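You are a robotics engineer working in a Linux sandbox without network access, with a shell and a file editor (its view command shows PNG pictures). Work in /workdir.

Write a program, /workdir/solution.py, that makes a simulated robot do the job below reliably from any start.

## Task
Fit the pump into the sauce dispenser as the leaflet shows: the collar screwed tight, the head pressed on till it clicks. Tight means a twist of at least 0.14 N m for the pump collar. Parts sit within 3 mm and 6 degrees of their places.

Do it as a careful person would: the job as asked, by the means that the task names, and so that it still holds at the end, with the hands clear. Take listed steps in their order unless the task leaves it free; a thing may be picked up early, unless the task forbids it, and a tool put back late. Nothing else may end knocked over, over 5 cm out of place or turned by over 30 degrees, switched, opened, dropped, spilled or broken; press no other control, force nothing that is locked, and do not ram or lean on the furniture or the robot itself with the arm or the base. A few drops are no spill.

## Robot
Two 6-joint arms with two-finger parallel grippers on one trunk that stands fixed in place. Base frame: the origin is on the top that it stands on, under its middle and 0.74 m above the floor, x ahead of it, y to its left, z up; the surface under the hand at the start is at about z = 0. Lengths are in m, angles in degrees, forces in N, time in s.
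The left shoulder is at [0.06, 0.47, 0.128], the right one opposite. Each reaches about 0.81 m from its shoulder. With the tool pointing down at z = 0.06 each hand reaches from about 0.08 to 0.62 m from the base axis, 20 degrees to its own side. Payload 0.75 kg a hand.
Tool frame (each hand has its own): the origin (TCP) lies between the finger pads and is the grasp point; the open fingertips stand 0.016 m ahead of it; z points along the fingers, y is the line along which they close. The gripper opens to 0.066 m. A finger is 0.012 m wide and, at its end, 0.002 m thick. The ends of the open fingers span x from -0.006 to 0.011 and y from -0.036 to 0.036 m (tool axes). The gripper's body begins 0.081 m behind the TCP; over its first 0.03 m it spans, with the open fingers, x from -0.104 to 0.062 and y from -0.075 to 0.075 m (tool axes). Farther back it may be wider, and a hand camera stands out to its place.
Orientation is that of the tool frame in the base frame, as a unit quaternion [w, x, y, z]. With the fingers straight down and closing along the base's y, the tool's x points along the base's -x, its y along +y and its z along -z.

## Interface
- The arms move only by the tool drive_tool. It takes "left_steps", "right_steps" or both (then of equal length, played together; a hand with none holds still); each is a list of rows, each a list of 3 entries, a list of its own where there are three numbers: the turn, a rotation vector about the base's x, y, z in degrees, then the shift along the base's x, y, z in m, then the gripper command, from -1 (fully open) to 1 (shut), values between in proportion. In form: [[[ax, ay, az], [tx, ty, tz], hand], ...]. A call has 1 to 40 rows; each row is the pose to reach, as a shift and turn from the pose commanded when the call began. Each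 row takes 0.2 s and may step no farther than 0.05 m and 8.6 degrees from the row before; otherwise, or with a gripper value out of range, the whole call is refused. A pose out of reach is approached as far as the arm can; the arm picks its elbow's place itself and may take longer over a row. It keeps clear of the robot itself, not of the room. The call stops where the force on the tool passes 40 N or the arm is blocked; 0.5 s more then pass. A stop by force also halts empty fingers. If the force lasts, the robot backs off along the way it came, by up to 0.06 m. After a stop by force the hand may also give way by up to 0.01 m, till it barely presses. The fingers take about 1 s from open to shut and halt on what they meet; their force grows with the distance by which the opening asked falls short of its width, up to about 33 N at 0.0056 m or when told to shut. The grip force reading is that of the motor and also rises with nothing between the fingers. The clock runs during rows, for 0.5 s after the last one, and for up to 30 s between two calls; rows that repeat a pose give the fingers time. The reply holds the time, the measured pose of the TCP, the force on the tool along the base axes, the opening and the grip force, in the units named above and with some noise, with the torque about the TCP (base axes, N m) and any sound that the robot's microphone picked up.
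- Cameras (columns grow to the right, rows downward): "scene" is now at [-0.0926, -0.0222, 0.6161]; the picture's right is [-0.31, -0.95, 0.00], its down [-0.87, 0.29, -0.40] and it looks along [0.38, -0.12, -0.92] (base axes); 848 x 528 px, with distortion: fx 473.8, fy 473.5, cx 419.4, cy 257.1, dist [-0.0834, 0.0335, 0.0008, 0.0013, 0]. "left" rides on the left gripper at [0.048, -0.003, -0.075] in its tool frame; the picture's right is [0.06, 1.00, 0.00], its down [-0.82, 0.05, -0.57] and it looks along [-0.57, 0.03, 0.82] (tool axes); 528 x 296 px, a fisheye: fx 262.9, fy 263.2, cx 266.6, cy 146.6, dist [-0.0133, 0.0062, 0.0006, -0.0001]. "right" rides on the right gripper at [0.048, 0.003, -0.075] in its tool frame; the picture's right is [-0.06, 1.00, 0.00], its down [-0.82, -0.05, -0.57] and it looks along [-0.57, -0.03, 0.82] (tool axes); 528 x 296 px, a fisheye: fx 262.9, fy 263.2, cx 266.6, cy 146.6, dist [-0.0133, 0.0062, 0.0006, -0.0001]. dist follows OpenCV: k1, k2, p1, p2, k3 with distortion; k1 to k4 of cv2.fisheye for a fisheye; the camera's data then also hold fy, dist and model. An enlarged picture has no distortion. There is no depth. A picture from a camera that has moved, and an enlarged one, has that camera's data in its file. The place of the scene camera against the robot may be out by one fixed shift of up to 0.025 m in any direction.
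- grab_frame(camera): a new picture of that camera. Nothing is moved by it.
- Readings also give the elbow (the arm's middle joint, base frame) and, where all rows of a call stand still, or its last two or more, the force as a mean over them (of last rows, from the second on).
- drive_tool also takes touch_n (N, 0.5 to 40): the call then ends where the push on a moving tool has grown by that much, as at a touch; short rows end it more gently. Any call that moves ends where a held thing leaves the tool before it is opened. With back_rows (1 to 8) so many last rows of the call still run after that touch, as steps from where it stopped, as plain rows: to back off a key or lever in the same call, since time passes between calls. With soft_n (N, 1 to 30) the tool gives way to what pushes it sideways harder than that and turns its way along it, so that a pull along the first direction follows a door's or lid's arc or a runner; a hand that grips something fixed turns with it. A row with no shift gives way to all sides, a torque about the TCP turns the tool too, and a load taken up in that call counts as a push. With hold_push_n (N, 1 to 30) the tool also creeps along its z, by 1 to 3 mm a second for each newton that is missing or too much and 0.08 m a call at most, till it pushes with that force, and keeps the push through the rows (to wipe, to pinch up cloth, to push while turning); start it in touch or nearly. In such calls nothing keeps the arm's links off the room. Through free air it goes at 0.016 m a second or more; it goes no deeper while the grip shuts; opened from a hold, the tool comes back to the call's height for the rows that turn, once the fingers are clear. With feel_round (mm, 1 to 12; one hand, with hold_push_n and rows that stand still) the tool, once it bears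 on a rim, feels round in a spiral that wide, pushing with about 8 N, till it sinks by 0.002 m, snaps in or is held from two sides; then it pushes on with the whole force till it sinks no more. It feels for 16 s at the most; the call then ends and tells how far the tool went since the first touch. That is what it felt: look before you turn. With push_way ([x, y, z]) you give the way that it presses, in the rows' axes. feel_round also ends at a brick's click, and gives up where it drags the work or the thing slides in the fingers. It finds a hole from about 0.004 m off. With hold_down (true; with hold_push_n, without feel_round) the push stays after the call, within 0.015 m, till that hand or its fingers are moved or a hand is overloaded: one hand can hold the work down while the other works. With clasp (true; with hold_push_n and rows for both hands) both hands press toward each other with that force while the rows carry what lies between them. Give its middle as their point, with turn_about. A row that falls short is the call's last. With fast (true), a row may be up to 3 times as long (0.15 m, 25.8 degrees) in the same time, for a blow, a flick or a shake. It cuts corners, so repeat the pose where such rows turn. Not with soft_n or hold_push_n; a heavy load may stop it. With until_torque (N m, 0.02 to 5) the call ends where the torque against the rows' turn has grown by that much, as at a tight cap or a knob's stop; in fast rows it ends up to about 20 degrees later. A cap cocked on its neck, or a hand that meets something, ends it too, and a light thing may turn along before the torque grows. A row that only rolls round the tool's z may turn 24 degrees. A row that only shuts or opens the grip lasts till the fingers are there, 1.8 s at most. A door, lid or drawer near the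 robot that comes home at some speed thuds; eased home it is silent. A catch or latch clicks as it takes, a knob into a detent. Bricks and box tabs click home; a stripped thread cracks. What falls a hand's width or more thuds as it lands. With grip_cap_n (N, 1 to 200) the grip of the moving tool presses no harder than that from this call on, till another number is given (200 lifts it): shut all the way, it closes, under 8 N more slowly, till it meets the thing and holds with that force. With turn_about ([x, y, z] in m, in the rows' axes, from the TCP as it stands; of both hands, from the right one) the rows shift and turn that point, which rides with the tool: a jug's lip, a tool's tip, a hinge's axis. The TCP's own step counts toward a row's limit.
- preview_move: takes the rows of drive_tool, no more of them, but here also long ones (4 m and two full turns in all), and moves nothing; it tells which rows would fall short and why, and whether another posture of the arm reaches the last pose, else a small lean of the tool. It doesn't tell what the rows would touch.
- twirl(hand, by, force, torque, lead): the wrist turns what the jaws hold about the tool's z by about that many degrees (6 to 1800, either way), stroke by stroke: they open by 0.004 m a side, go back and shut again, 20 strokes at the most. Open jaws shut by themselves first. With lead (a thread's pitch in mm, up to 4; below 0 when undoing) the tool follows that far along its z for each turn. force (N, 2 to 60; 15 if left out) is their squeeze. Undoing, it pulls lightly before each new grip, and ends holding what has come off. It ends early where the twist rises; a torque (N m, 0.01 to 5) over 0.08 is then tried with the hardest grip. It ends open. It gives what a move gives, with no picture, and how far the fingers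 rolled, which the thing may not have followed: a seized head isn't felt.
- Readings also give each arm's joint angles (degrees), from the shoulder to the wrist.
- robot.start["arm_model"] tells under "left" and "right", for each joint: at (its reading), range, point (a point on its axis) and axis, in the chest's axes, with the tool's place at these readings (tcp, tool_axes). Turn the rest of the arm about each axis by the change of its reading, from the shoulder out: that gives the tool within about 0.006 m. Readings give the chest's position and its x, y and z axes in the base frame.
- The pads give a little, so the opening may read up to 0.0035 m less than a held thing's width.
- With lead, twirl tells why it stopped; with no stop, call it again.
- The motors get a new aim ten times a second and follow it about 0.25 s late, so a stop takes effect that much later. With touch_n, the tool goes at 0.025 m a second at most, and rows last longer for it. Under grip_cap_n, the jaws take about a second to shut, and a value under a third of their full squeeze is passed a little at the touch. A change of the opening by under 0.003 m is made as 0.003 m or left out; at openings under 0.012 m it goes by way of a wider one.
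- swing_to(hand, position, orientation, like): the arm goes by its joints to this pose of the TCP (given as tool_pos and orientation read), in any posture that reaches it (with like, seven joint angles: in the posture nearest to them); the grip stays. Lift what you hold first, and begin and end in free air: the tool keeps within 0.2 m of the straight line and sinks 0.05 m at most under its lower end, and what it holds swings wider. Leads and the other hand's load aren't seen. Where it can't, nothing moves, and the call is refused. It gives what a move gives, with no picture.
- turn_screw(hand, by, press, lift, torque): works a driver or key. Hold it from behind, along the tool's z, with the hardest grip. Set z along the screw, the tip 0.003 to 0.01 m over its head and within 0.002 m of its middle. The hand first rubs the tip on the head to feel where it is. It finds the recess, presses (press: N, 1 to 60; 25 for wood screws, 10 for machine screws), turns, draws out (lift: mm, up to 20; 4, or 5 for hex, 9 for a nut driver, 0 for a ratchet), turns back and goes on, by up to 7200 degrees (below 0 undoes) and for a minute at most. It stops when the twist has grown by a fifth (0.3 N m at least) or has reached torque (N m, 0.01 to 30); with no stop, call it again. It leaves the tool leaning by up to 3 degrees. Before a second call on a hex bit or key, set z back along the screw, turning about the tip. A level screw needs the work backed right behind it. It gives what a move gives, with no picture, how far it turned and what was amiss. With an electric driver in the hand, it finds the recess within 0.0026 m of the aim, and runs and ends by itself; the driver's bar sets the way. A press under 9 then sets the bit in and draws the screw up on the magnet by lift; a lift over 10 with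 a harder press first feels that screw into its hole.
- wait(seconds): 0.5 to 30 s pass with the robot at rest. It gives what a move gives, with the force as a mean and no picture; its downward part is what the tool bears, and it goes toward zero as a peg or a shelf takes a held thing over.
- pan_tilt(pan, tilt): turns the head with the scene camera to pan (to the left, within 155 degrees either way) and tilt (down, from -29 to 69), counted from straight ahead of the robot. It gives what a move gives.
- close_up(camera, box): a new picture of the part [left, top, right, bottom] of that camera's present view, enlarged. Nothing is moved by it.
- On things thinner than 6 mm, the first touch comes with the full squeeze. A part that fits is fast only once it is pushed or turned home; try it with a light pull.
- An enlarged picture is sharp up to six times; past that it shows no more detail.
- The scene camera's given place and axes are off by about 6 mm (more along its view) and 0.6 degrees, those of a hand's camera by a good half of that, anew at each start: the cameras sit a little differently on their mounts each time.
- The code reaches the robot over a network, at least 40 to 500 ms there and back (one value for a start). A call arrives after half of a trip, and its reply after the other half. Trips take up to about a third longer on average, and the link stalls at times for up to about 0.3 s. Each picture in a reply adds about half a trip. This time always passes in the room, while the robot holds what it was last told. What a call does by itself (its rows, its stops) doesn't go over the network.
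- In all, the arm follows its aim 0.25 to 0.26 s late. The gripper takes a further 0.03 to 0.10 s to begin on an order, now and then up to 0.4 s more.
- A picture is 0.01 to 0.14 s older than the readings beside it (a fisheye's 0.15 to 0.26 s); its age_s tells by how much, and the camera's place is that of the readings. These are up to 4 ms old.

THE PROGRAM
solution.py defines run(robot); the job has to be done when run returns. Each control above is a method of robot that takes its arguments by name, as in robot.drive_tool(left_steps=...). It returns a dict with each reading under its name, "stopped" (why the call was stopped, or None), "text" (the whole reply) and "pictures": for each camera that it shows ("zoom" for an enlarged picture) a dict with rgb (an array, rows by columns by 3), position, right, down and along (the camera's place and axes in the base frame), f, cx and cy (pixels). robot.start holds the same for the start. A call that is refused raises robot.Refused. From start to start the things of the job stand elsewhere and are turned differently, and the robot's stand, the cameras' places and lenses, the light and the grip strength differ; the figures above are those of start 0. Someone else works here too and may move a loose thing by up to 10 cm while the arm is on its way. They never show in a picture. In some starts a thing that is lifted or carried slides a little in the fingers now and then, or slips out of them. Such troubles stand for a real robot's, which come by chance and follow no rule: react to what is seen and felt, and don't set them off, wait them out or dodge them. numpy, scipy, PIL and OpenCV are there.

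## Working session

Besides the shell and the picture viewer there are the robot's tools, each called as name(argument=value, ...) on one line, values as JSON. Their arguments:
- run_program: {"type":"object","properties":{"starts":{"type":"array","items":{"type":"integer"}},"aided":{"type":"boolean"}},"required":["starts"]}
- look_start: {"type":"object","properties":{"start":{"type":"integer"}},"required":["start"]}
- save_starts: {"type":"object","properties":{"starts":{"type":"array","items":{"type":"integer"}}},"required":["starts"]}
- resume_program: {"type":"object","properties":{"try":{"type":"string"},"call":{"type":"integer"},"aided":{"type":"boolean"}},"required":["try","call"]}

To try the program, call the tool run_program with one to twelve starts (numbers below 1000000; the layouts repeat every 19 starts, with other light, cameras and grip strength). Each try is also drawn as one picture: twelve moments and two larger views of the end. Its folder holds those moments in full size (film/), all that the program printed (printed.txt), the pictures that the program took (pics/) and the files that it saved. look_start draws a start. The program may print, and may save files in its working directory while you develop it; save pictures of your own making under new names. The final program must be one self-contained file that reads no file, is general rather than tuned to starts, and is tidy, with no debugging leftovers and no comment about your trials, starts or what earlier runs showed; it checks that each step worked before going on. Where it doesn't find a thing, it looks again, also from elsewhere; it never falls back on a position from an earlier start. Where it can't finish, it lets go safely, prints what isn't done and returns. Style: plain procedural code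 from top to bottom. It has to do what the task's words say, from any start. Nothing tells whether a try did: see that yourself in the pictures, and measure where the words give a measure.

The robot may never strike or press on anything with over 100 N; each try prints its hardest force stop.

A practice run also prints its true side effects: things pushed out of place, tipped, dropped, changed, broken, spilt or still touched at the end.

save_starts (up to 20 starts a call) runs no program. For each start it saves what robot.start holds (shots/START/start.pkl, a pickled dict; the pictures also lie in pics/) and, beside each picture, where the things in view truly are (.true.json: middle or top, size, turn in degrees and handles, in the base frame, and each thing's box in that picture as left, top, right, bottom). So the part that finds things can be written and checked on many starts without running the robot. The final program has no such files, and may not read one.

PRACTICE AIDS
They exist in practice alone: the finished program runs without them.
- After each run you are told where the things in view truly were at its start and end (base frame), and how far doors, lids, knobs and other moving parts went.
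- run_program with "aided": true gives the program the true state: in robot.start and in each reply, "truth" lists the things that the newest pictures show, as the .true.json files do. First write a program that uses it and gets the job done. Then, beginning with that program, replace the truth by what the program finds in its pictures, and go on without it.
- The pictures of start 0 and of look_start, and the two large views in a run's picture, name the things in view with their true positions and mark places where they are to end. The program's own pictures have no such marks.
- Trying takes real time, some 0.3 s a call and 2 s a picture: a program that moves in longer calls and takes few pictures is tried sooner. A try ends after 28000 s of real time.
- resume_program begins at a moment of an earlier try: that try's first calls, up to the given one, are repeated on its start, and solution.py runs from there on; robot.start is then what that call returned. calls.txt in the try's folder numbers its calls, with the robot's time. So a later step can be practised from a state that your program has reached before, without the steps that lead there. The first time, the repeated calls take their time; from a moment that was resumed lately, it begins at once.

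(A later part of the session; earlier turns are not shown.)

```bash
cd /workdir && cat src/c_arm.py src/d_search.py
```

```text
# -------------------------------------------------------------------- arms

UPPER_ARM, ELBOW_OFFSET, FOREARM, HAND_LENGTH = 0.3059, 11.31, 0.3, 0.1997
OPEN = 0.066
SLACK = np.array([0.19, 0.68, 0.47, 0.15, 0.25, 0.2])   # degrees by which friction holds each joint back


def take_readings(reply):
    """Keep a reply's readings; True if its call ran to the end."""
    now["reply"] = reply
    for hand in HANDS:
        w, x, y, z = reply[hand + "_orientation"]
        now["read"][hand] = frame(reply[hand + "_tool_pos"], Rotation.from_quat([x, y, z, w]).as_matrix())
    return not reply.get("stopped")


def skew(hand, roll):
    """How the tool truly lies from its reading, at an angle of the last joint."""
    return spin(-roll) @ now["skew"][hand] @ spin(roll)


def tool_pose(hand):
    return now["read"][hand] @ skew(hand, joints_now(hand)[5])


def held_pose():
    return tool_pose(held["hand"]) @ held["pose"]


def as_read(hand, T):
    """What the readings say when the tool is truly at T."""
    q = wrist_solution(hand, T @ inv(skew(hand, wrist_solution(hand, T)[5])))
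    return T @ inv(skew(hand, q[5]))


def opening(hand):
    return now["reply"][hand + "_gripper_width"]


def gripping(hand, name):
    return abs(opening(hand) / MM + 1.6 - WAYS[name]["width"]) < 3


def holding(hand=None):
    """Whether the hand, or either hand, holds a part; a part that the fingers have lost is forgotten."""
    if held and not gripping(held["hand"], held["name"]):
        held.clear()
    return bool(held) and hand in (None, held["hand"])


def shoulder(hand):
    start = now["robot"].start
    return np.add(start["chest position"], start["arm_model"][hand]["point"][1])


def joints_now(hand):
    mirror = 1 if hand == "right" else -1
    return np.delete(now["reply"][hand + "_joint angles"], 2) * [mirror, 1, 1, mirror, 1, mirror]


def reading_at(hand, q):
    """The elbow's place and the tool's pose as they are read at six joint angles."""
    elbow = shoulder(hand) + UPPER_ARM * (rz(q[0]) @ ry(q[1] + ELBOW_OFFSET))[:, 2]
    fore = rz(q[0]) @ ry(q[1] + q[2])
    rotation = fore @ rz(q[3]) @ ry(q[4]) @ rz(q[5])
    return elbow, frame(elbow + FOREARM * fore[:, 2] + HAND_LENGTH * rotation[:, 2], rotation)


def arm_at(hand, q):
    elbow, T = reading_at(hand, q)
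    return elbow, T @ skew(hand, q[5])


def wrist_solution(hand, T):
    """Joint angles that give a reading, with the elbow up and the wrist bent down."""
    wrist = T[:3, 3] - HAND_LENGTH * T[:3, 2] - shoulder(hand)
    d = np.clip(norm(wrist), 0.02, UPPER_ARM + FOREARM - 1e-5)
    lean = np.degrees(np.arctan2(norm(wrist[:2]), wrist[2]))
    upper, fore = (np.degrees(np.arccos((a * a + d * d - b * b) / (2 * a * d)))
                   for a, b in ((UPPER_ARM, FOREARM), (FOREARM, UPPER_ARM)))
    W = (rz(bearing(wrist)) @ ry(lean + fore)).T @ T[:3, :3]
    return np.array([bearing(wrist), lean - upper - ELBOW_OFFSET, upper + fore + ELBOW_OFFSET,
                     bearing(W[:, 2]), angle_between(W[:, 2], UP), bearing([-W[2, 0], W[2, 1]])])


def joints_for(hand, T):
    """Joint angles for a tool pose, away from their limits; None if there are none."""
    q = wrist_solution(hand, as_read(hand, T))
    within = (q > [-165, -98, 27, -140, 12, -168]) & (q < [165, 66, 166, 140, 123, 168])
    return q if within.all() else None


def hand_spheres(width):
    """Spheres (x, y, z, radius in the tool frame) that cover the gripper."""
    spheres = [(0.003, s * (width / 2 + 0.8 * r), z, r) for s in (1, -1)
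               for z, r in ((0.011, 0.005), (0, 0.008), (-0.015, 0.012), (-0.035, 0.017), (-0.06, 0.021))]
    spheres += [(x, y, -0.099, 0.02) for x in (-0.03, 0.007, 0.044) for y in np.linspace(-0.057, 0.057, 5)]
    spheres += [(x, y, z, 0.02) for x in (-0.058, -0.086) for y in (-0.025, 0.025) for z in (-0.099, -0.13)]
    return np.array(spheres + [(0.048, 0, -0.08, 0.014)] + [(0, 0, z, 0.045) for z in (-0.135, -0.17, -0.2)])


def fixed_parts():
    """The camera's mast, its foot and the feet of the arms."""
    mast = dict(step=40, tubes=[(0, 17, 0, 560)]), frame([0.016, 0, 0], ry(-16.4))
    feet = [(dict(step=20, tubes=[(0, 105, 0, 15), (0, 65, 0, 165)]), frame(shoulder(hand) * [1, 1, 0]))
            for hand in HANDS]
    return [mast, (dict(step=20, tubes=[(0, 50, 0, 38), (0, 45, 0, 65)]), np.eye(4))] + feet


def furnishings(*without):
    """Everything that stands on the table, as (shape, pose)."""
    found = fixed_parts()
    for name, T in things.items():
        if name not in without:
            found += placed(model_of(name), T)
    return [(shape, at) for shape, at in found if not any(shape is SHAPES[name] for name in without)]


def obstacles(*without):
    return [(shape, inv(T)) for shape, T in furnishings(*without)]


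def clearance(hand, q, around, width=OPEN, load=None, fingertips=True):
    """How far (m) the arm, and the load (points in the tool frame), stay from the table and the obstacles."""
    elbow, T = arm_at(hand, q)
    spheres = hand_spheres(width)[0 if fingertips else 10:]
    if load is not None:
        spheres = np.vstack([spheres, np.column_stack([load, np.zeros(len(load))])])
    wrist = T[:3, 3] - HAND_LENGTH * T[:3, 2]
    points = np.vstack([apply(T, spheres[:, :3]), np.linspace(wrist, elbow, 7)[1:]])
    radii = np.r_[spheres[:, 3], np.full(6, 0.035)]
    gaps = [distance_to(shape, apply(back, points) / MM) * MM - radii for shape, back in around]
    upper_arm = np.linspace(shoulder(hand), elbow, 8)[:6]
    folded = norm(points[:len(spheres), None] - upper_arm, axis=2).min(1) - spheres[:, 3] - 0.03
    return min(np.min(gaps), folded.min(), (points[:, 2] - radii + 0.02 * (radii < 0.009)).min())


def rows_for(hand, steps):
    return {hand + "_steps": [[rotvec(rotation).tolist(), list(map(float, shift)), now["grip"][hand]]
                              for rotation, shift in steps]}


def send(hand, steps, **options):
    """Play steps (turn matrix, shift) from the commanded pose; False if the move was stopped."""
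    sag = now["aim"][hand] @ now["read"][hand][:3, :3].T
    done = take_readings(now["robot"].drive_tool(**rows_for(hand, steps), **options))
    now["aim"][hand] = turn(rotvec(steps[-1][0] @ now["aim"][hand] if done else sag @ now["read"][hand][:3, :3]))
    return done


def drive(hand, poses, **options):
    """Run through poses a row apart and come to rest, leading each joint by its slack; False if stopped."""
    q = wrist_solution(hand, now["read"][hand])
    lead = np.clip(now["ordered"][hand] - q, -SLACK, SLACK)
    orders = [reading_at(hand, q + lead)[1]]
    for T in poses + poses[-1:]:
        last, q = q, wrist_solution(hand, as_read(hand, T))
        lead = np.clip(lead + SLACK * (q - last) / 0.025, -SLACK, SLACK)
        orders += line(orders[-1], reading_at(hand, q + lead)[1], 0.047, 8.2)
    now["ordered"][hand] = q + lead
    sag = now["aim"][hand] @ orders[0][:3, :3].T
    for i in range(0, len(orders) - 1, 40):
        if not send(hand, [(sag @ T[:3, :3] @ now["aim"][hand].T, T[:3, 3] - orders[i][:3, 3])
                           for T in orders[i + 1:i + 41]], **options):
            now["ordered"][hand] = wrist_solution(hand, now["read"][hand])
            return False
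    return True


def stay(hand, rows=2, **options):
    return send(hand, [(np.eye(3), np.zeros(3))] * rows, **options)


def line(a, b, step, angle=5):
    """Poses from a to b, at most a step (m) and an angle apart."""
    shift, twist = b[:3, 3] - a[:3, 3], rotvec(b[:3, :3] @ a[:3, :3].T)
    n = int(max(norm(shift) / step, norm(twist) / angle)) + 1
    return [frame(a[:3, 3] + shift * k / n, turn(twist * k / n) @ a[:3, :3]) for k in range(1, n + 1)]


def glide(hand, T, step=0.015, **options):
    return drive(hand, line(tool_pose(hand), T, step), **options)


def settle(hand, T, sideways=0.6, height=1.5):
    """Bring the tool to T, and take out what the joints' friction leaves, to within so many mm."""
    moved = glide(hand, T)
    for _ in range(5):
        at = tool_pose(hand)
        shift, twist = T[:3, 3] - at[:3, 3], rotvec(T[:3, :3] @ at[:3, :3].T)
        if not moved or (norm(shift[:2]) < sideways * MM and abs(shift[2]) < height * MM and norm(twist) < 0.7):
            break
        moved = drive(hand, [frame(at[:3, 3] + (0.8 * shift).clip(-0.004, 0.004),
                                   turn((0.7 * twist).clip(-2, 2)) @ at[:3, :3])])
    return moved


def bear_down(hand, T, depth):
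    """Lower the command by a depth (m), and steer the yielding arm back onto the line and the lean of T."""
    at = tool_pose(hand)
    goal = frame(at[:3, 3] + (T[:3, 3] - at[:3, 3]) * [0.7, 0.7, 0] - depth * UP, T[:3, :3])
    return drive(hand, line(at, goal, 0.002))


def lower(hand, T):
    """Lower the tool to T by short steps, pushing only lightly on what holds it up, and take that push off again."""
    ahead = 0
    while ahead < 0.014 and tool_pose(hand)[2, 3] > T[2, 3] + 0.0015:
        height = tool_pose(hand)[2, 3]
        depth = np.clip(height - T[2, 3], 0.003, 0.005)
        if not bear_down(hand, T, depth):
            return
        ahead += depth - (height - tool_pose(hand)[2, 3])
    if ahead > 0.009:
        bear_down(hand, T, 0.007 - ahead)


def set_grip(hand, width, force=200):
    now["grip"][hand] = float(np.clip(1 - 2 * width / OPEN, -1, 1))
    stay(hand, grip_cap_n=force)


def joint_path(hand, stations):
    """Joint angles, a row apart, through the stations."""
    path = []
    for a, b in zip(stations, stations[1:]):
        fine = [arm_at(hand, q)[1] for q in np.linspace(a, b, 9)]
        rows = max(max(norm(U[:3, 3] - V[:3, 3]) / 0.038, norm(rotvec(U[:3, :3] @ V[:3, :3].T)) / 7.5)
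                   for U, V in zip(fine, fine[1:]))
        path += list(np.linspace(a, b, int(8 * rows) + 2)[1:])
    return path


def inward(hand, T):
    return unit((shoulder(hand) - T[:3, 3]) * [1, 1, 0])


def raised(hand, T, height, draw):
    """Joint angles for T lifted to a height and drawn in toward the shoulder, by more where the arm is too short."""
    for more in (0, 0.04, 0.08, 0.13, 0.2, -0.05, -0.1):
        q = joints_for(hand, frame(UP * (height - T[2, 3]) + (draw + more) * inward(hand, T)) @ T)
        if q is not None:
            return q
    return None


def route(hand, q_from, q_to, load=None, width=OPEN):
    """The shortest of a few paths between two postures that keeps clear of things, or else the clearest."""
    around = obstacles()
    ends = [(arm_at(hand, q)[1], q) for q in (q_from, q_to)]
    wanted = min([0.025] + [clearance(hand, q, around, width, load) - 0.002 for _, q in ends])
    best = (-1, None)
    for draw, height in product((0, 0.1, 0.24), (0, 0.2, 0.25, 0.3, 0.36, 0.42)):
        over = [raised(hand, T, height, draw) for T, _ in ends if T[2, 3] < height - 0.01]
        path = joint_path(hand, [q_from] + [q for q in over if q is not None] + [q_to])
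        gap = min(clearance(hand, q, around, width, load) for q in path)
        if gap >= wanted:
            return path
        best = max(best, (gap, path), key=lambda b: b[0])
    return best[1] if best[0] > 0 else None


def travel(hand, T):
    """Take the tool, and what it holds, to T through free air; False if it didn't get there."""
    goal = joints_for(hand, T)
    if goal is None:
        return False
    now["goal"] = hand, goal
    for _ in range(2):
        load = extent(model_of(held["name"]), held["pose"])[::20] if holding(hand) else None
        path = route(hand, joints_now(hand), goal, load, opening(hand))
        if path is None or not drive(hand, [arm_at(hand, q)[1] for q in path]):
            return False
        at = tool_pose(hand)
        if norm(at[:3, 3] - T[:3, 3]) < 0.02 and norm(rotvec(at[:3, :3] @ T[:3, :3].T)) < 6:
            return True
    return False


def within_reach(hand, T):
    """Whether the robot itself finds that the arm gets to T, and a little nearer in, without meeting its body."""
    path = route(hand, joints_now(hand), joints_for(hand, rise(0.045) @ T))
    if path is None:
        return False
    poses = [reading_at(hand, q)[1] for q in path[::-(len(path) // 30 + 1)][::-1]]
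    poses += [as_read(hand, frame(draw * inward(hand, T)) @ T) for draw in (0, 0.008)]
    at = now["read"][hand]
    steps = [(U[:3, :3] @ at[:3, :3].T, U[:3, 3] - at[:3, 3]) for U in poses]
    return "fall short" not in now["robot"].preview_move(**rows_for(hand, steps))["text"]


def tool_rotation(heading, pitch):
    """Fingers down and closing level, tipped forward by pitch along a heading."""
    return rz(heading) @ ry(180 - pitch)


def park(hand):
    """Take a hand out of the way, high on its own side."""
    T = frame(shoulder(hand) * [1, 1, 0] + [0.24, 0, 0.35], tool_rotation(0, 0))
    return norm(tool_pose(hand)[:3, 3] - T[:3, 3]) < 0.03 or travel(hand, T)


# --------------------------------------------------------------- searching
# A tone is a range of brightness, blueness and greenness against the brown table. A thing
# is looked for where the points of its first pattern have its tone and those of the second have not.

TONES = dict(light=((0.15, 0.25, -9), (9, 9, 9)), grey=((-0.2, 0.23, -9), (9, 9, 9)),
             dark=((-9, 0.3, -9), (-0.1, 9, 9)), wood=((0.2, -0.5, 0.025), (9, 0.1, 9)),
             orange=((-9, -9, -9), (9, -0.55, 9)))
PATTERNS = {
    "leaflet": ("light", dict(step=60, lines=polygon((-198, -86, 14), (198, -86, 14), (198, -44, 90), (-198, -44, 90))),
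                dict(step=50, lines=polygon((-225, -44, 90), (-225, -107, 0), (225, -107, 0), (225, -44, 90))[:3])),
    "dispenser": ("light", dict(step=30, lines=rectangle(54, 67, 102)), dict(step=30, lines=rectangle(70, 83, 102))),
    "block": ("wood", dict(step=25, lines=rectangle(88, 25, 36)), dict(step=25, lines=rectangle(103, 40, 36))),
    "barrel": ("grey", dict(step=15, rings=[(9, 55), (9, 75), (14, 112)]), dict(step=30, rings=[(32, 45), (34, 100)])),
    "spring": ("light", dict(step=15, rings=[(6, 15), (6, 33)]), dict(step=15, rings=[(26, 22)])),
    "plunger": ("orange", dict(step=15, rings=[(7, 14), (3, 42)]), dict(step=15, rings=[(28, 25)])),
    "collar": ("dark", dict(step=15, rings=[(19, 10), (19, 36)]), dict(step=20, rings=[(45, 19)])),
    "head": ("light", dict(step=4, rings=[(11, 22)], lines=[((0, -22, 15), (0, -66, 12))] * 2),
             dict(step=8, lines=polygon((-13, -70, 12), (-27, 0, 12), (0, 29, 12), (27, 0, 12), (13, -70, 12))[:4])),
}
LYING = {"barrel": frame([-0.06, 0, 0.01], ry(83.8)), "spring": frame([-0.02, 0, 0.01], ry(90)),
         "plunger": frame([-0.02, 0, 0.0115], ry(95)), "collar": frame([-0.019, 0, 0.0263], ry(90))}
ROUND = ("barrel", "spring", "plunger", "collar")
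FOUND = dict(leaflet=0.45, dispenser=0.45, block=0.55, barrel=0.45, spring=0.4, plunger=0.42, collar=0.42, head=0.47)


def pattern(name, which):
    return curves(PATTERNS[name][which], UP)[0] * MM


def levelled(seen, T, picture):
    """A seen pose, brought along the line of sight to the height and the tilt of T."""
    eye, place = picture["T"][:3, 3], seen[:3, 3]
    return frame(eye + (place - eye) * (T[2, 3] - eye[2]) / (place[2] - eye[2]),
                 rz(rotvec(seen[:3, :3] @ T[:3, :3].T)[2]) @ T[:3, :3])


def tone_map(picture, tone, known):
    """1 where a pixel has the tone, 0 where it hasn't, 0.5 where a known thing is in the way."""
    colour = np.log(cv2.GaussianBlur(picture["rgb"].astype(np.float32), (0, 0), 0.8) + 8)
    colour = colour @ np.array([[1 / 3, -1, -0.5], [1 / 3, 0, 1], [1 / 3, 1, -0.5]], np.float32)
    colour -= np.median(colour[colour[..., 1] <= np.percentile(colour[..., 1], 40)], 0)
    found = ((colour > TONES[tone][0]) & (colour < TONES[tone][1])).all(2).astype(np.float32)
    for shape, at in known:
        points = apply(at, curves(shape, apply(inv(at), picture["T"][:3, 3]) / MM)[0] * MM)
        points = points[(points - picture["T"][:3, 3]) @ picture["T"][:3, 2] > 0.03]
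        if len(points):
            cv2.fillConvexPoly(found, cv2.convexHull(project(picture, points).astype(np.int32)), 0.5)
    return found


def tones_at(picture, tones, places, points):
    """The tone under each of the points, when they are shifted to each of the places."""
    at = project(picture, places[:, None] + points).astype(np.float32)
    return np.vstack([cv2.remap(tones, part, None, cv2.INTER_NEAREST, borderValue=0.5)
                      for part in np.array_split(at, len(at) // 30000 + 1)])


def guesses(name, rest, picture):
    """The likeliest few poses on the table for a thing that rests in a given way, as (score, pose)."""
    known = furnishings(name)
    tones = tone_map(picture, PATTERNS[name][0], known)
    inner, outer = apply(rest, pattern(name, 1)), apply(rest, pattern(name, 2))
    middle = inner.mean(0) * [1, 1, 0]
    inner, outer = inner - middle, outer - middle
    step = np.clip(np.ptp(inner, axis=0).max() / 30, 0.004, 0.01)
    table = np.stack(np.meshgrid(np.arange(-0.3, 0.75, step), np.arange(-0.6, 0.6, step), 0), -1).reshape(-1, 3)
    table = table[norm(table - picture["T"][:3, 3], axis=1) < (1 if picture["camera"] == "scene" else 0.45)]
    places = table[(tones_at(picture, tones, table, inner[::len(inner) // 10]) == 1).mean(1) > 0.15]
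    poses, scores = [], []
    for yaw in range(0, 1 if name in ROUND and rest[2, 2] > 0.5 else 360, 8) if len(places) else ():
        within, around = (tones_at(picture, tones, places, points @ rz(yaw).T).mean(1) for points in (inner, outer))
        scores.append(within - around)
        poses.append(np.column_stack([places - rz(yaw) @ middle, np.full(len(places), yaw)]))
    found, scores, poses = [], np.ravel(scores), np.reshape(poses, (-1, 4))
    while len(found) < 6 and scores.max(initial=0) > 0.3:
        score, pose = scores.max(), poses[scores.argmax()]
        scores[(norm(poses[:, :2] - pose[:2], axis=1) < 0.025) & (abs(wrap(poses[:, 3] - pose[3])) < 45)] = 0
        T = frame(pose[:3], rz(pose[3])) @ rest
        seen, quality = fit(model_of(name), T, picture, (10, 2, 0.3, 8), known, (6, 4, 3, 2, 2))
        found.append((score + quality, levelled(seen, T, picture)))
    return found


def recognise(name, camera, T):
    """Zoom in on a guessed pose, and note the thing's pose if its edges match there."""
    picture = picture_of(camera, extent(model_of(name), T), 0.03)
    model, around = model_of(name), in_the_way(name)
    seen, quality = match(model, T, picture, 0.025, (15, 5, 1 if camera == "scene" else 2.5, 8), around)
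    if quality < FOUND[name] or len(outline(model, seen, picture, around)[0]) < 0.25 * len(extent(model, seen)):
        return False
    things[name] = levelled(seen, T, picture)
    return True


def locate(name, camera, overview):
    """Look for a thing in a camera's view: where it was, in the block's holes, standing, or lying."""
    places = [things[name]] if name in things else []
    if name in ("spring", "plunger") and "block" in things:
        holes = [things["block"] @ frame([x, 0, 0.026]) for x in (0, 0.06, -0.06)]
        tones = tone_map(overview, PATTERNS[name][0], ())
        places += [T for T in holes if tones_at(overview, tones, T[None, :3, 3], pattern(name, 1)).mean() > 0.3]
    if any(recognise(name, camera, T) for T in places):
        return True
    for rest in [np.eye(4)] + ([LYING[name]] if name in LYING else []):
        for score, T in sorted(guesses(name, rest, overview), key=lambda guess: -guess[0])[:3]:
            if score > 0.7 and recognise(name, camera, T):
                return True
    return False


def survey():
    """With the hands out of the way, see where everything is that is neither fitted nor held."""
    for hand in HANDS:
        park(hand)
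    overview = whole_scene()
    last = things.get("dispenser")
    locate("leaflet", "scene", overview)
    if not locate("dispenser", "scene", overview):
        things.pop("dispenser", None)
    for name in ("block", "collar", "head", "barrel", "plunger", "spring"):
        if name not in fitted and name != held.get("name"):
            locate(name, "scene", overview)
    find("dispenser")
    if last is None or norm(things["dispenser"][:3, 3] - last[:3, 3]) > 0.006:
        now["checked"].clear()


def viewpoints(point, distance, hands, pitches=(0, 12, 24, 36)):
    """Poses from which a hand's camera sees a point from a distance, the easiest first, as (cost, hand, pose)."""
    around, found = obstacles(), []
    screens = [(shape, back) for shape, back in around if distance_to(shape, apply(back, [point]) / MM)[0] > 15]
    sight = frame([0.048 - distance * 0.35, 0, -0.075 + distance * 0.937])
    for hand, heading, pitch in product(hands, range(0, 360, 15), pitches):
        T = frame(point, tool_rotation(heading, pitch)) @ inv(sight)
        cost = strain(hand, [T], around, OPEN, 0.03) + ((pitch - 15) / 20) ** 2
        eye = (T @ now["mount"][hand])[:3, 3]
        if cost < np.inf and not any(hidden(shape, apply(back, [point]) / MM, apply(back, eye) / MM)[0]
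                                     for shape, back in screens):
            found.append((cost, hand, T))
    return sorted(found, key=lambda view: view[0])


def free_hands():
    return [hand for hand in HANDS if not holding(hand)]


def go_and_look(views):
    """Take a hand to the first of the views that it can get to; that hand, or None."""
    for _, hand, T in views[:3]:
        park(HANDS[hand == "left"])
        if travel(hand, T):
            return hand
    return None


def find(name):
    """Make sure that a thing's place is known: the hands look for it where the scene camera has not found it."""
    eye = camera_pose("scene")[:3, 3]
    behind = [things[screen][:3, 3] + gap * unit((things[screen][:3, 3] - eye) * [1, 1, 0])
              for screen, gap in (("dispenser", 0.135), ("block", 0.07)) if screen in things]
    elsewhere = [(-0.12, 0, 0)] + [(x, y, 0) for x in (0.15, 0.42, -0.1) for y in (0.24, -0.24)]
    for point in behind + elsewhere:
        if name in things:
            return
        views = viewpoints(point + (0.13 if name == "dispenser" else 0.03) * UP, 0.3, free_hands())
        if views and "dispenser" in things:
            check_hand(views[0][1])
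        hand = go_and_look(views)
        overview = hand and picture_of(hand, np.array([point]), 0.18)
        if overview:
            locate(name, hand, overview)
    need(name in things, f"the {name} is not to be found")


def read_label(picture):
    """Tell from a picture which of the dispenser's two narrow faces has the label, and make that its -y face.

    The label shows as a dark stripe between two light ones.
    """
    eye = picture["T"][:3, 3]
    seen, quality = match(model_of("dispenser"), things["dispenser"], picture, 0.008, (5, 5, 1, 1),
                          in_the_way("dispenser"))
    grid = np.array([(x, -76, z) for z in range(22, 86, 3) for x in range(-40, 41, 5)]) * MM
    for yaw in (0, 180):
        points, outward = apply(seen @ spin(yaw), grid), -(seen @ spin(yaw))[:3, 1]
        pixels = project(picture, points)
        shown = ((pixels > 0) & (pixels < picture["rgb"].shape[1::-1])).all(1)
        for shape, at in in_the_way("dispenser"):
            shown &= ~hidden(shape, apply(inv(at), points) / MM, apply(inv(at), eye) / MM)
        if quality > SEEN and unit(eye - points.mean(0)) @ outward > 0.17 and shown.reshape(-1, 17).sum(1).min() > 11:
            blue = cv2.remap(picture["rgb"][..., 2], pixels.astype(np.float32)[None], None, cv2.INTER_LINEAR)
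            rows = np.median(np.log(blue.reshape(-1, 17) + 8.0), axis=1)
            stripe = np.minimum(np.maximum.accumulate(rows), np.maximum.accumulate(rows[::-1])[::-1]) - rows
            things["dispenser"] = things["dispenser"] @ spin(yaw if stripe.max() > 0.4 else yaw + 180)
            return True
    return False
```

```bash
cd /workdir && cat src/e_plan.py src/f_steps.py
```

```text
# ---------------------------------------------------------------- planning
# height: where the pads cross the part's axis; depth: how far along the tool that point lies; width: the
# part's width there; pitch: the tool's liked lean from the part's axis; steepest: the most lean with which
# the hand's camera sees the dispenser. The rest are heights of the part's foot over the table: where it
# clears the dispenser, where it is centred by sight, where it is let go, and where it sits.

WAYS = {
    "barrel": dict(height=106, depth=9.5, width=32, pitch=23, steepest=48,
                   clear=136, centred=(84,), release=30, seat=28),
    "spring": dict(height=30, depth=9, width=20, pitch=25, steepest=68,
                   clear=154, centred=(146,), release=123, seat=76),
    "plunger": dict(height=39, depth=8, width=13, pitch=25, steepest=68,
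                    clear=154, centred=(146,), release=119, seat=116),
    "collar": dict(height=24, depth=5, width=53, pitch=25, steepest=58,
                   clear=191, centred=(183, 146, 134), release=118, seat=115),
    "head": dict(height=13.5, depth=8, width=34, pitch=20, steepest=48,
                 clear=195, centred=(187, 179), release=164.5, seat=164.5),
}
PITCHES = (0, 12, 24, 32, 39, 45, 55, 65)
THREAD, COLLAR_HOME = 3, 105.7   # mm: the collar's way in a turn, and the height of its foot when tight


def grasp_for(name, heading, pitch):
    """The tool's pose on a part, in the part's frame."""
    way, rotation = WAYS[name], tool_rotation(heading, pitch)
    pad = [0 if name == "collar" else 2.5, 0, way["depth"]]
    return frame((UP * way["height"] - rotation @ pad) * MM, rotation)


def on_dispenser(height, yaw=0):
    """The pose of a part on the dispenser's axis, with its foot so many mm over the table."""
    return things["dispenser"] @ spin(yaw) @ rise(height * MM)


def shunned(hand, q):
    """A cost for postures near those in which the present step has met with trouble."""
    return 6 * sum(hand == other and np.abs(q - bad).max() < 30 for other, bad in now["troubles"])


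def strain(hand, poses, around, width, margin=0.0):
    """How ill a run of tool poses suits the arm: 0 and up, infinite where it can't be done."""
    cost, last = 0, None
    for T in poses:
        q = joints_for(hand, T)
        if q is None or (last is not None and np.abs(q - last).max() > 70):
            return np.inf
        gap = clearance(hand, q, around, width) - margin
        if gap < 0.002:
            return np.inf
        cost = max(cost, (max(0, 0.03 - gap) / 0.012) ** 2 + (max(0, 55 - q[2]) / 15) ** 2
                   + (max(0, 32 - q[4]) / 9) ** 2 + (q[3] / 70) ** 2 + (q[5] / 130) ** 4 + shunned(hand, q))
        last = q
    return cost


def pick_poses(T):
    """For a grasp pose T: the tool's poses to look from, to grip at and to lift to."""
    return [T @ rise(-0.055), T, rise(0.045) @ T]


def place_poses(name, hand, yaw, grasp):
    """The tool's poses to look from, far enough back to see the dispenser's top, to enter at and to let go at."""
    way = WAYS[name]
    entry = on_dispenser(way["clear"], yaw) @ grasp
    end = on_dispenser(way["release"], yaw) @ grasp
    eye, along, back = (entry @ now["mount"][hand])[:3, 3], entry[:3, 2], unit(entry[:3, 0] * [1, 1, 0])
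    beyond = (things["dispenser"][:3, 3] - eye - along * (0.102 - eye[2]) / along[2]) @ back
    return [frame(max(0.045, beyond + 0.02) * back + 0.005 * UP) @ entry, entry, end]


def best_seat(name, hand, grasp, around):
    """The least strain with which the hand sets the part in, and the part's turn on the dispenser for it."""
    if angle_between(grasp[:3, 2], -UP) > WAYS[name]["steepest"]:
        return np.inf, 0
    return min((strain(hand, place_poses(name, hand, yaw, grasp), around, WAYS[name]["width"] * MM + 0.012), yaw)
               for yaw in ([0] if name == "head" else range(0, 360, 15)))


def best_grip(name, T):
    """The hand and the grasp for a part at T: one that serves to set it in if there is any, or else to move it."""
    around, found = obstacles(name), []
    for hand, pitch in product(HANDS, PITCHES):
        lean = (abs(pitch - WAYS[name]["pitch"]) / 20) ** 2
        common = None if name == "head" else best_seat(name, hand, grasp_for(name, 0, pitch), around)[0]
        for heading in range(0, 360, 15):
            if name == "head" and abs(np.cos(np.radians(heading))) > 0.75:
                continue
            grasp = grasp_for(name, heading, pitch)
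            cost = lean + strain(hand, pick_poses(T @ grasp), around, OPEN)
            if cost < np.inf:
                seating = best_seat(name, hand, grasp, around)[0] if common is None else common
                found.append((cost + min(seating, 50), hand, grasp))
    need(found, f"neither hand can take the {name}")
    plans = [plan[1:] for plan in sorted(found, key=lambda plan: plan[0])[:30]]
    return next(((hand, grasp) for hand, grasp in plans if within_reach(hand, T @ grasp)), plans[0])


def free_places(hand, grasp):
    """Upright poses on the table round the dispenser at which the hand can leave a part, the best first."""
    around, found = obstacles(), []
    middle = things["dispenser"][:3, 3] if "dispenser" in things else [0.25, 0, 0]
    for distance, direction in product((0.17, 0.23, 0.3), range(0, 360, 20)):
        place = middle + rz(direction) @ [distance, 0, 0]
        room = min(distance_to(shape, apply(back, [place + 0.02 * UP]) / MM)[0] for shape, back in around)
        for yaw in range(0, 360, 30) if room > 60 and -0.1 < place[0] < 0.5 and abs(place[1]) < 0.4 else ():
            T = frame(place, rz(yaw))
            cost = strain(hand, pick_poses(T @ grasp), around, OPEN) + 10 * distance + 10 * abs(place[1]) + 200 / room
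            if cost < np.inf:
                found.append((cost, T))
    return [T for _, T in sorted(found, key=lambda place: place[0])]


def stroke_plans():
    """Ways to turn the collar, the best first, as (cost, hand, the tool's pitch, its first heading, the arc)."""
    around, found = obstacles(), []
    headings = np.arange(720, 0, -10)
    for hand, pitch in product(HANDS, (0, 8, 15, 22, 30, 40)):
        free = {}
        for heading in headings[:36]:
            T = things["dispenser"] @ fitted["collar"] @ grasp_for("collar", heading, pitch)
            q, over = joints_for(hand, T), joints_for(hand, rise(0.05) @ T)
            if q is not None and over is not None and over[2] > 32 and abs(q[5]) < 150 and 20 < q[4] < 119:
                if clearance(hand, q, around, fingertips=False) > 0.015:
                    free[heading % 360] = shunned(hand, over)
        run = 0
        for heading in headings:
            run = (run + 1) * (heading % 360 in free)
            if run > 6:
                arc = 10 * (run - 1)
                cost = 600 / arc + pitch / 6 + (hand != now["hand"]) / 2 + free[(heading + arc) % 360]
                found.append((cost, hand, pitch, heading + arc, arc))
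    return sorted(found)


# ------------------------------------------------------ the hands' own eyes
SEEN = 0.33   # the share of a part's edges that has to match


def sight(hand, name, T, span):
    """A free-standing part as the hand's camera sees it near T."""
    picture = picture_of(hand, extent(model_of(name), T), span)
    around = in_the_way(name, "block")
    if T[2, 3] > 0.015 and "block" in things and norm(T[:2, 3] - things["block"][:2, 3]) < 0.1:
        around.append((SHAPES["block"], T @ rise(-0.026)))
    seen, quality = match(model_of(name), T, picture, span, (15, 15, 1 if name == "spring" else 2, 8), around)
    if quality < SEEN:
        things.pop(name, None)
    need(quality >= SEEN, f"the {name} is not where it was")
    return seen


def see_held(picture=None):
    """Measure how the part lies in the fingers."""
    need(holding(), "the part has slipped out of the fingers")
    name, hand = held["name"], held["hand"]
    picture = picture or picture_of(hand, extent(model_of(name), held_pose()), 0.012)
    for span, doubt in ((0.005, (3, 3, 1.5, 3)), (0.015, (8, 8, 12, 12))):
        seen, quality = match(model_of(name), held_pose(), picture, span, doubt, in_the_way(name))
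        if quality >= SEEN:
            held["pose"] = inv(tool_pose(hand)) @ seen
            return
    need(False, f"the {name} does not show clearly in the fingers")


def see_dispenser(hand, span):
    """Look at the dispenser, and at the part in the hand, and correct the hand's readings by it; the picture."""
    model, T = model_of("dispenser"), things["dispenser"]
    points = extent(model, T)
    if held.get("hand") == hand:
        points = np.vstack([points, extent(model_of(held["name"]), held_pose())])
    picture = picture_of(hand, points[points[:, 2] > 0.08], span)
    need(picture, "the dispenser is out of the hand's view")
    if held.get("hand") == hand:
        see_held(picture)
    doubt = (15, 15, 4, 4) if span > 0.01 else (5, 5, 1.5, 1.5)
    seen, quality = match(model, T, picture, span, doubt, in_the_way("dispenser"))
    need(quality > 0.42 and register(hand, seen, T), "the dispenser is not where it was")
    return dict(picture, T=camera_pose(hand))


def check_hand(hand):
    """Find out how far a hand's readings are off, from a look at the dispenser."""
    if hand not in now["checked"]:
        need(go_and_look(viewpoints(on_dispenser(150)[:3, 3], 0.22, [hand])), "the hand can't look at the dispenser")
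        see_dispenser(hand, 0.03)
        now["checked"].add(hand)


def offset(T, height, yaw=0):
    """How a pose lies from one on the dispenser's axis: sideways and in height (mm), in tilt and turn (degrees)."""
    D = inv(on_dispenser(height, yaw)) @ T
    return norm(D[:2, 3]) / MM, D[2, 3] / MM, angle_between(D[:3, 2], UP), bearing(D[:3, 0])


def see_part(hand, name, T):
    """The pose of a part that was left on the dispenser near T; None if it does not show there."""
    picture = picture_of(hand, extent(model_of(name), T), 0.015)
    for span, doubt in ((0.006, (1, 6, 1.5, 8)), (0.02, (8, 15, 10, 20))):
        seen, quality = match(model_of(name), T, picture, span, doubt, in_the_way(name))
        if quality >= SEEN:
            return seen
    return None


def find_label():
    """Turn the dispenser's pose so that its -y face is the one with the label, which the spout is to stand over."""
    T = things["dispenser"]
    picture = picture_of("scene", extent(model_of("dispenser"), T), 0.05)
    if picture and read_label(picture):
        return
    for side in (1, -1):
        point, outward = apply(T, [0, 0.08 * side, 0.06]), side * T[:3, 1]
        views = [(cost, hand, V) for cost, hand, V in viewpoints(point, 0.28, free_hands())
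                 if unit((V @ now["mount"][hand])[:3, 3] - point) @ outward > 0.33]
        hand = go_and_look(views)
        if hand:
            see_dispenser(hand, 0.03)
            if read_label(picture_of(hand, np.array([point]), 0.08)):
                return
    need(False, "the label can't be made out")


# ------------------------------------------------------------ handling parts

def close_in(name, hand, grasp, T):
    """Bring the open fingers round a part that stands at T, under the hand's eye, and shut them; its pose."""
    park(HANDS[hand == "left"])
    now["hand"] = hand
    set_grip(hand, OPEN)
    need(travel(hand, pick_poses(T @ grasp)[0]), f"the hand can't get to the {name}")
    seen = sight(hand, name, T, 0.025)
    need(norm(seen[:3, 3] - T[:3, 3]) < 0.025, f"the {name} has been moved")
    need(settle(hand, seen @ grasp @ rise(-0.028), 1.5, 3), "the hand has met something")
    seen = sight(hand, name, seen, 0.008)
    for _ in range(3):
        need(settle(hand, seen @ grasp, 0.8, 1.0), "the hand has met something")
        seen = sight(hand, name, seen, 0.005)
        if (np.abs((inv(tool_pose(hand)) @ seen @ grasp)[:3, 3]) < np.array([2, 1.3, 2]) * MM).all():
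            break
    set_grip(hand, 0)
    need(gripping(hand, name), f"the fingers have not closed on the {name}")
    return seen


def lift(hand):
    """Raise the tool straight up, till what it holds is clear of the table and of the dispenser's stack."""
    height = 0.045
    if held and "dispenser" in things and offset(held_pose(), 0)[0] < 40:
        height = max(0.02, WAYS[held["name"]]["clear"] * MM + 0.004 - held_pose()[2, 3])
    settle(hand, rise(height) @ tool_pose(hand), 4, 3)


def take(name):
    find(name)
    hand, grasp = best_grip(name, things[name])
    check_hand(hand)
    seen = close_in(name, hand, grasp, things[name])
    held.update(name=name, hand=hand, pose=inv(tool_pose(hand)) @ seen)
    del things[name]
    lift(hand)
    see_held()


def let_go(hand, name):
    """Open the fingers and draw them back along their own length."""
    set_grip(hand, WAYS[name]["width"] * MM + 0.013)
    held.clear()
    glide(hand, tool_pose(hand) @ rise(-0.05), 0.012)
    set_grip(hand, OPEN)


def centre(height, yaw):
    """Bring the held part onto the dispenser's axis at a height, looking after each move."""
    hand = held["hand"]
    for limit in (0.8, 0.8, 1.0, 1.2, 1.6):
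        need(settle(hand, on_dispenser(height, yaw) @ inv(held["pose"]), 0.5), "the part has met something")
        see_dispenser(hand, 0.005)
        sideways, up, tilt, _ = offset(held_pose(), height, yaw)
        if sideways < limit and abs(up) < 3 and tilt < 2 * limit:
            return
    need(False, "the part can't be centred")


def sink(name, yaw):
    """Lower the centred part to where it is let go; if it catches on the way, centre it anew and try again."""
    hand, way = held["hand"], WAYS[name]
    for _ in range(4):
        lower(hand, on_dispenser(way["release"], yaw) @ inv(held["pose"]))
        see_dispenser(hand, 0.005)
        if offset(held_pose(), way["release"])[1] < 6:
            return
        centre(way["centred"][-1], yaw)
    need(False, f"the {name} does not go in")


def set_down():
    """Stand the part that a hand holds, if there is one, on a free place on the table."""
    for T in free_places(held["hand"], inv(held["pose"]))[:3] if holding() else ():
        name, hand, goal = held["name"], held["hand"], T @ inv(held["pose"])
        if travel(hand, rise(0.045) @ goal) and holding():
            settle(hand, rise(0.012) @ goal)
            lower(hand, rise(-0.012) @ goal)
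            things[name] = T
            let_go(hand, name)
        if not holding():
            return


def bring(name):
    """Take the part, bring it to the dispenser and centre it over its place; its turn there."""
    if not holding():
        take(name)
    hand, way = held["hand"], WAYS[name]
    cost, yaw = best_seat(name, hand, inv(held["pose"]), obstacles())
    if cost == np.inf:
        set_down()
    need(cost < np.inf, f"the {name} has to be taken anew")
    arrived = travel(hand, place_poses(name, hand, yaw, inv(held["pose"]))[0])
    need(holding(), f"the {name} has slipped out of the fingers")
    need(arrived, "the hand can't get to the dispenser")
    see_dispenser(hand, 0.025)
    need(settle(hand, on_dispenser(way["clear"], yaw) @ inv(held["pose"]), 2, 3), "the part has met something")
    for height in way["centred"]:
        centre(height, yaw)
    return yaw


def inspect(name, near):
    """See how a fitted part lies: from where the working hand is, if that is near, and else from other sides."""
    T = things["dispenser"] @ fitted[name]
    for hand in [now["hand"]] * near + sorted(HANDS, key=lambda other: other != now["hand"]):
        if near or go_and_look(viewpoints(on_dispenser(150)[:3, 3], 0.16, [hand], (0, 6, 12))):
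            see_dispenser(hand, 0.015 if near else 0.03)
            seen = see_part(hand, name, T)
            if seen is not None:
                return seen
        near = False
    del fitted[name]
    need(False, f"the {name} is not to be seen in its place")


# ---------------------------------------------------------------- the steps

TWIST = 0.26   # N m: enough over the 0.14 asked for to cover the error of the reading


def leave(name):
    """Let go of a part that has been set in."""
    fitted[name] = rise(WAYS[name]["seat"] * MM)
    let_go(held["hand"], name)


def take_again(name, seen):
    things[name] = seen
    del fitted[name]
    need(False, f"the {name} sits amiss")


def fit_part(name):
    """Set a part on the dispenser and see that it sits."""
    survey()
    fresh = name not in fitted
    if fresh:
        sink(name, bring(name))
        leave(name)
    seen = inspect(name, fresh and name != "spring")
    sideways, up, tilt, _ = offset(seen, WAYS[name]["seat"])
    if sideways > 2.5 or abs(up) > 3.5 or tilt > 5:
        take_again(name, seen)


def twist(hand):
    """The torque (N m) with which the last joint turns the tool clockwise."""
    return -now["read"][hand][:3, 2] @ now["reply"][hand + "_ft_torque"]


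def roll(hand, angle):
    return send(hand, [(turn(now["aim"][hand][:, 2] * angle), np.zeros(3))] * 3)


def tighten(hand, friction):
    """Turn the gripped collar on by small steps, with a firmer and firmer grip, till it bears the full twist."""
    for force in (12, 16, 22):
        set_grip(hand, 0, force)
        for _ in range(6):
            if not roll(hand, 1.5):
                return False
            if twist(hand) - friction > TWIST:
                return True
    return False


def collar_height(hand):
    """Look at the dispenser and measure how far down the collar has got."""
    see_dispenser(hand, 0.006)
    seen = see_part(hand, "collar", things["dispenser"] @ fitted["collar"])
    need(seen is not None, "the collar is not to be seen on the neck")
    fitted["collar"] = rise(offset(seen, 0)[1] * MM)
    return fitted["collar"][2, 3] / MM


def screw_collar():
    """Run the collar down the neck, stroke by stroke with a light grip, and tighten it."""
    survey()
    ways = stroke_plans()
    need(ways, "neither hand can turn the collar")
    _, hand, pitch, first, arc = ways[0]
    check_hand(hand)
    park(HANDS[hand == "left"])
    now["hand"] = hand

    def pose(angle):
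        return things["dispenser"] @ fitted["collar"] @ rise(-THREAD * MM * angle / 360) @ grasp_for(
            "collar", first - angle, pitch)

    set_grip(hand, OPEN)
    need(travel(hand, rise(0.05) @ pose(0)), "the hand can't get to the collar")
    see_dispenser(hand, 0.028)
    settle(hand, rise(0.035) @ pose(0), 1.5, 3)
    for _ in range(1700 // arc + 3):
        collar_height(hand)
        need(settle(hand, pose(0), 1.0), "the hand has met something")
        roll(hand, 3)
        friction = twist(hand)
        set_grip(hand, 0, 8)
        need(gripping(hand, "collar"), "the fingers have not closed on the collar")
        angles = np.linspace(3, arc, arc // 7 + 1)[1:]
        stroke = [rise(-0.003) @ pose(angle) for angle in angles]
        ran_free = drive(hand, stroke, until_torque=0.12)
        turned = angles[np.argmin([norm(rotvec(T[:3, :3] @ tool_pose(hand)[:3, :3].T)) for T in stroke])]
        low = fitted["collar"][2, 3] / MM - THREAD * turned / 360 < COLLAR_HOME + 1.5
        tight = (low or not ran_free) and tighten(hand, friction)
        set_grip(hand, OPEN)
        if tight:
            break
        fitted["collar"] = rise(-THREAD * MM * turned / 360) @ fitted["collar"]
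        drive(hand, [pose(0) @ inv(grasp_for("collar", first, pitch)) @ grasp_for("collar", first - angle, pitch)
                     for angle in np.linspace(turned, 0, int(turned // 7) + 2)[1:]])
    fitted["collar"] = rise(COLLAR_HOME * MM) if tight else fitted["collar"]
    glide(hand, rise(0.05) @ tool_pose(hand), 0.012)
    need(tight, "the collar does not come tight")
    need(abs(collar_height(hand) - COLLAR_HOME) < 2, "the collar has stopped short of its seat")
    fitted["collar"] = rise(COLLAR_HOME * MM)


def press(hand, depth):
    """Bear down till the head clicks or the tool has sunk by a depth (m), and take the load off again."""
    T, pressed, clicked = tool_pose(hand), 0, False
    while pressed < 0.11 and not clicked and tool_pose(hand)[2, 3] > T[2, 3] - depth:
        moved = bear_down(hand, T, 0.004)
        clicked = any(sound in str(now["reply"].get("heard")) for sound in ("snap", "click"))
        pressed += 0.004
        if not moved:
            return clicked
    ahead = pressed - (T[2, 3] - tool_pose(hand)[2, 3]) - 0.005
    for _ in range(3 if ahead > 0 else 0):
        bear_down(hand, T, -ahead / 3)
    return clicked


def right_head(seen, turn_it, press_it):
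    """Turn the head on its stem till the spout stands over the label, and press on its top with the fingertips."""
    hand, grasp = best_grip("head", seen)
    check_hand(hand)
    seen = close_in("head", hand, grasp, seen)
    if turn_it:
        axis = frame(seen[:3, 3])
        settle(hand, axis @ spin(-offset(seen, 0)[3]) @ inv(axis) @ tool_pose(hand), 1.5, 3)
    gripped = tool_pose(hand)
    let_go(hand, "head")
    if press_it:
        set_grip(hand, 0.014)
        settle(hand, rise(0.026) @ gripped, 1)
        press(hand, 0.02)
        glide(hand, gripped @ rise(-0.05), 0.012)
        set_grip(hand, OPEN)


def fit_head():
    """Press the head onto the stem till it clicks, and see that it is down with its spout over the label."""
    survey()
    find_label()
    seat, fresh = WAYS["head"]["seat"], "head" not in fitted
    if fresh:
        bring("head")
        if not press(held["hand"], (offset(held_pose(), seat)[1] + 3) * MM):
            see_dispenser(held["hand"], 0.008)
            need(offset(held_pose(), seat)[1] < 8, "the head has not gone onto the stem")
        leave("head")
    for again in range(4):
        seen = inspect("head", fresh or again > 0)
        sideways, up, _, yaw = offset(seen, seat)
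        if sideways > 5 or up > 9:
            take_again("head", seen)
        if up < 2.5 and abs(yaw) < 3:
            return
        right_head(seen, abs(yaw) > 2, up > 2)
    need(False, "the head does not sit as it should")
```

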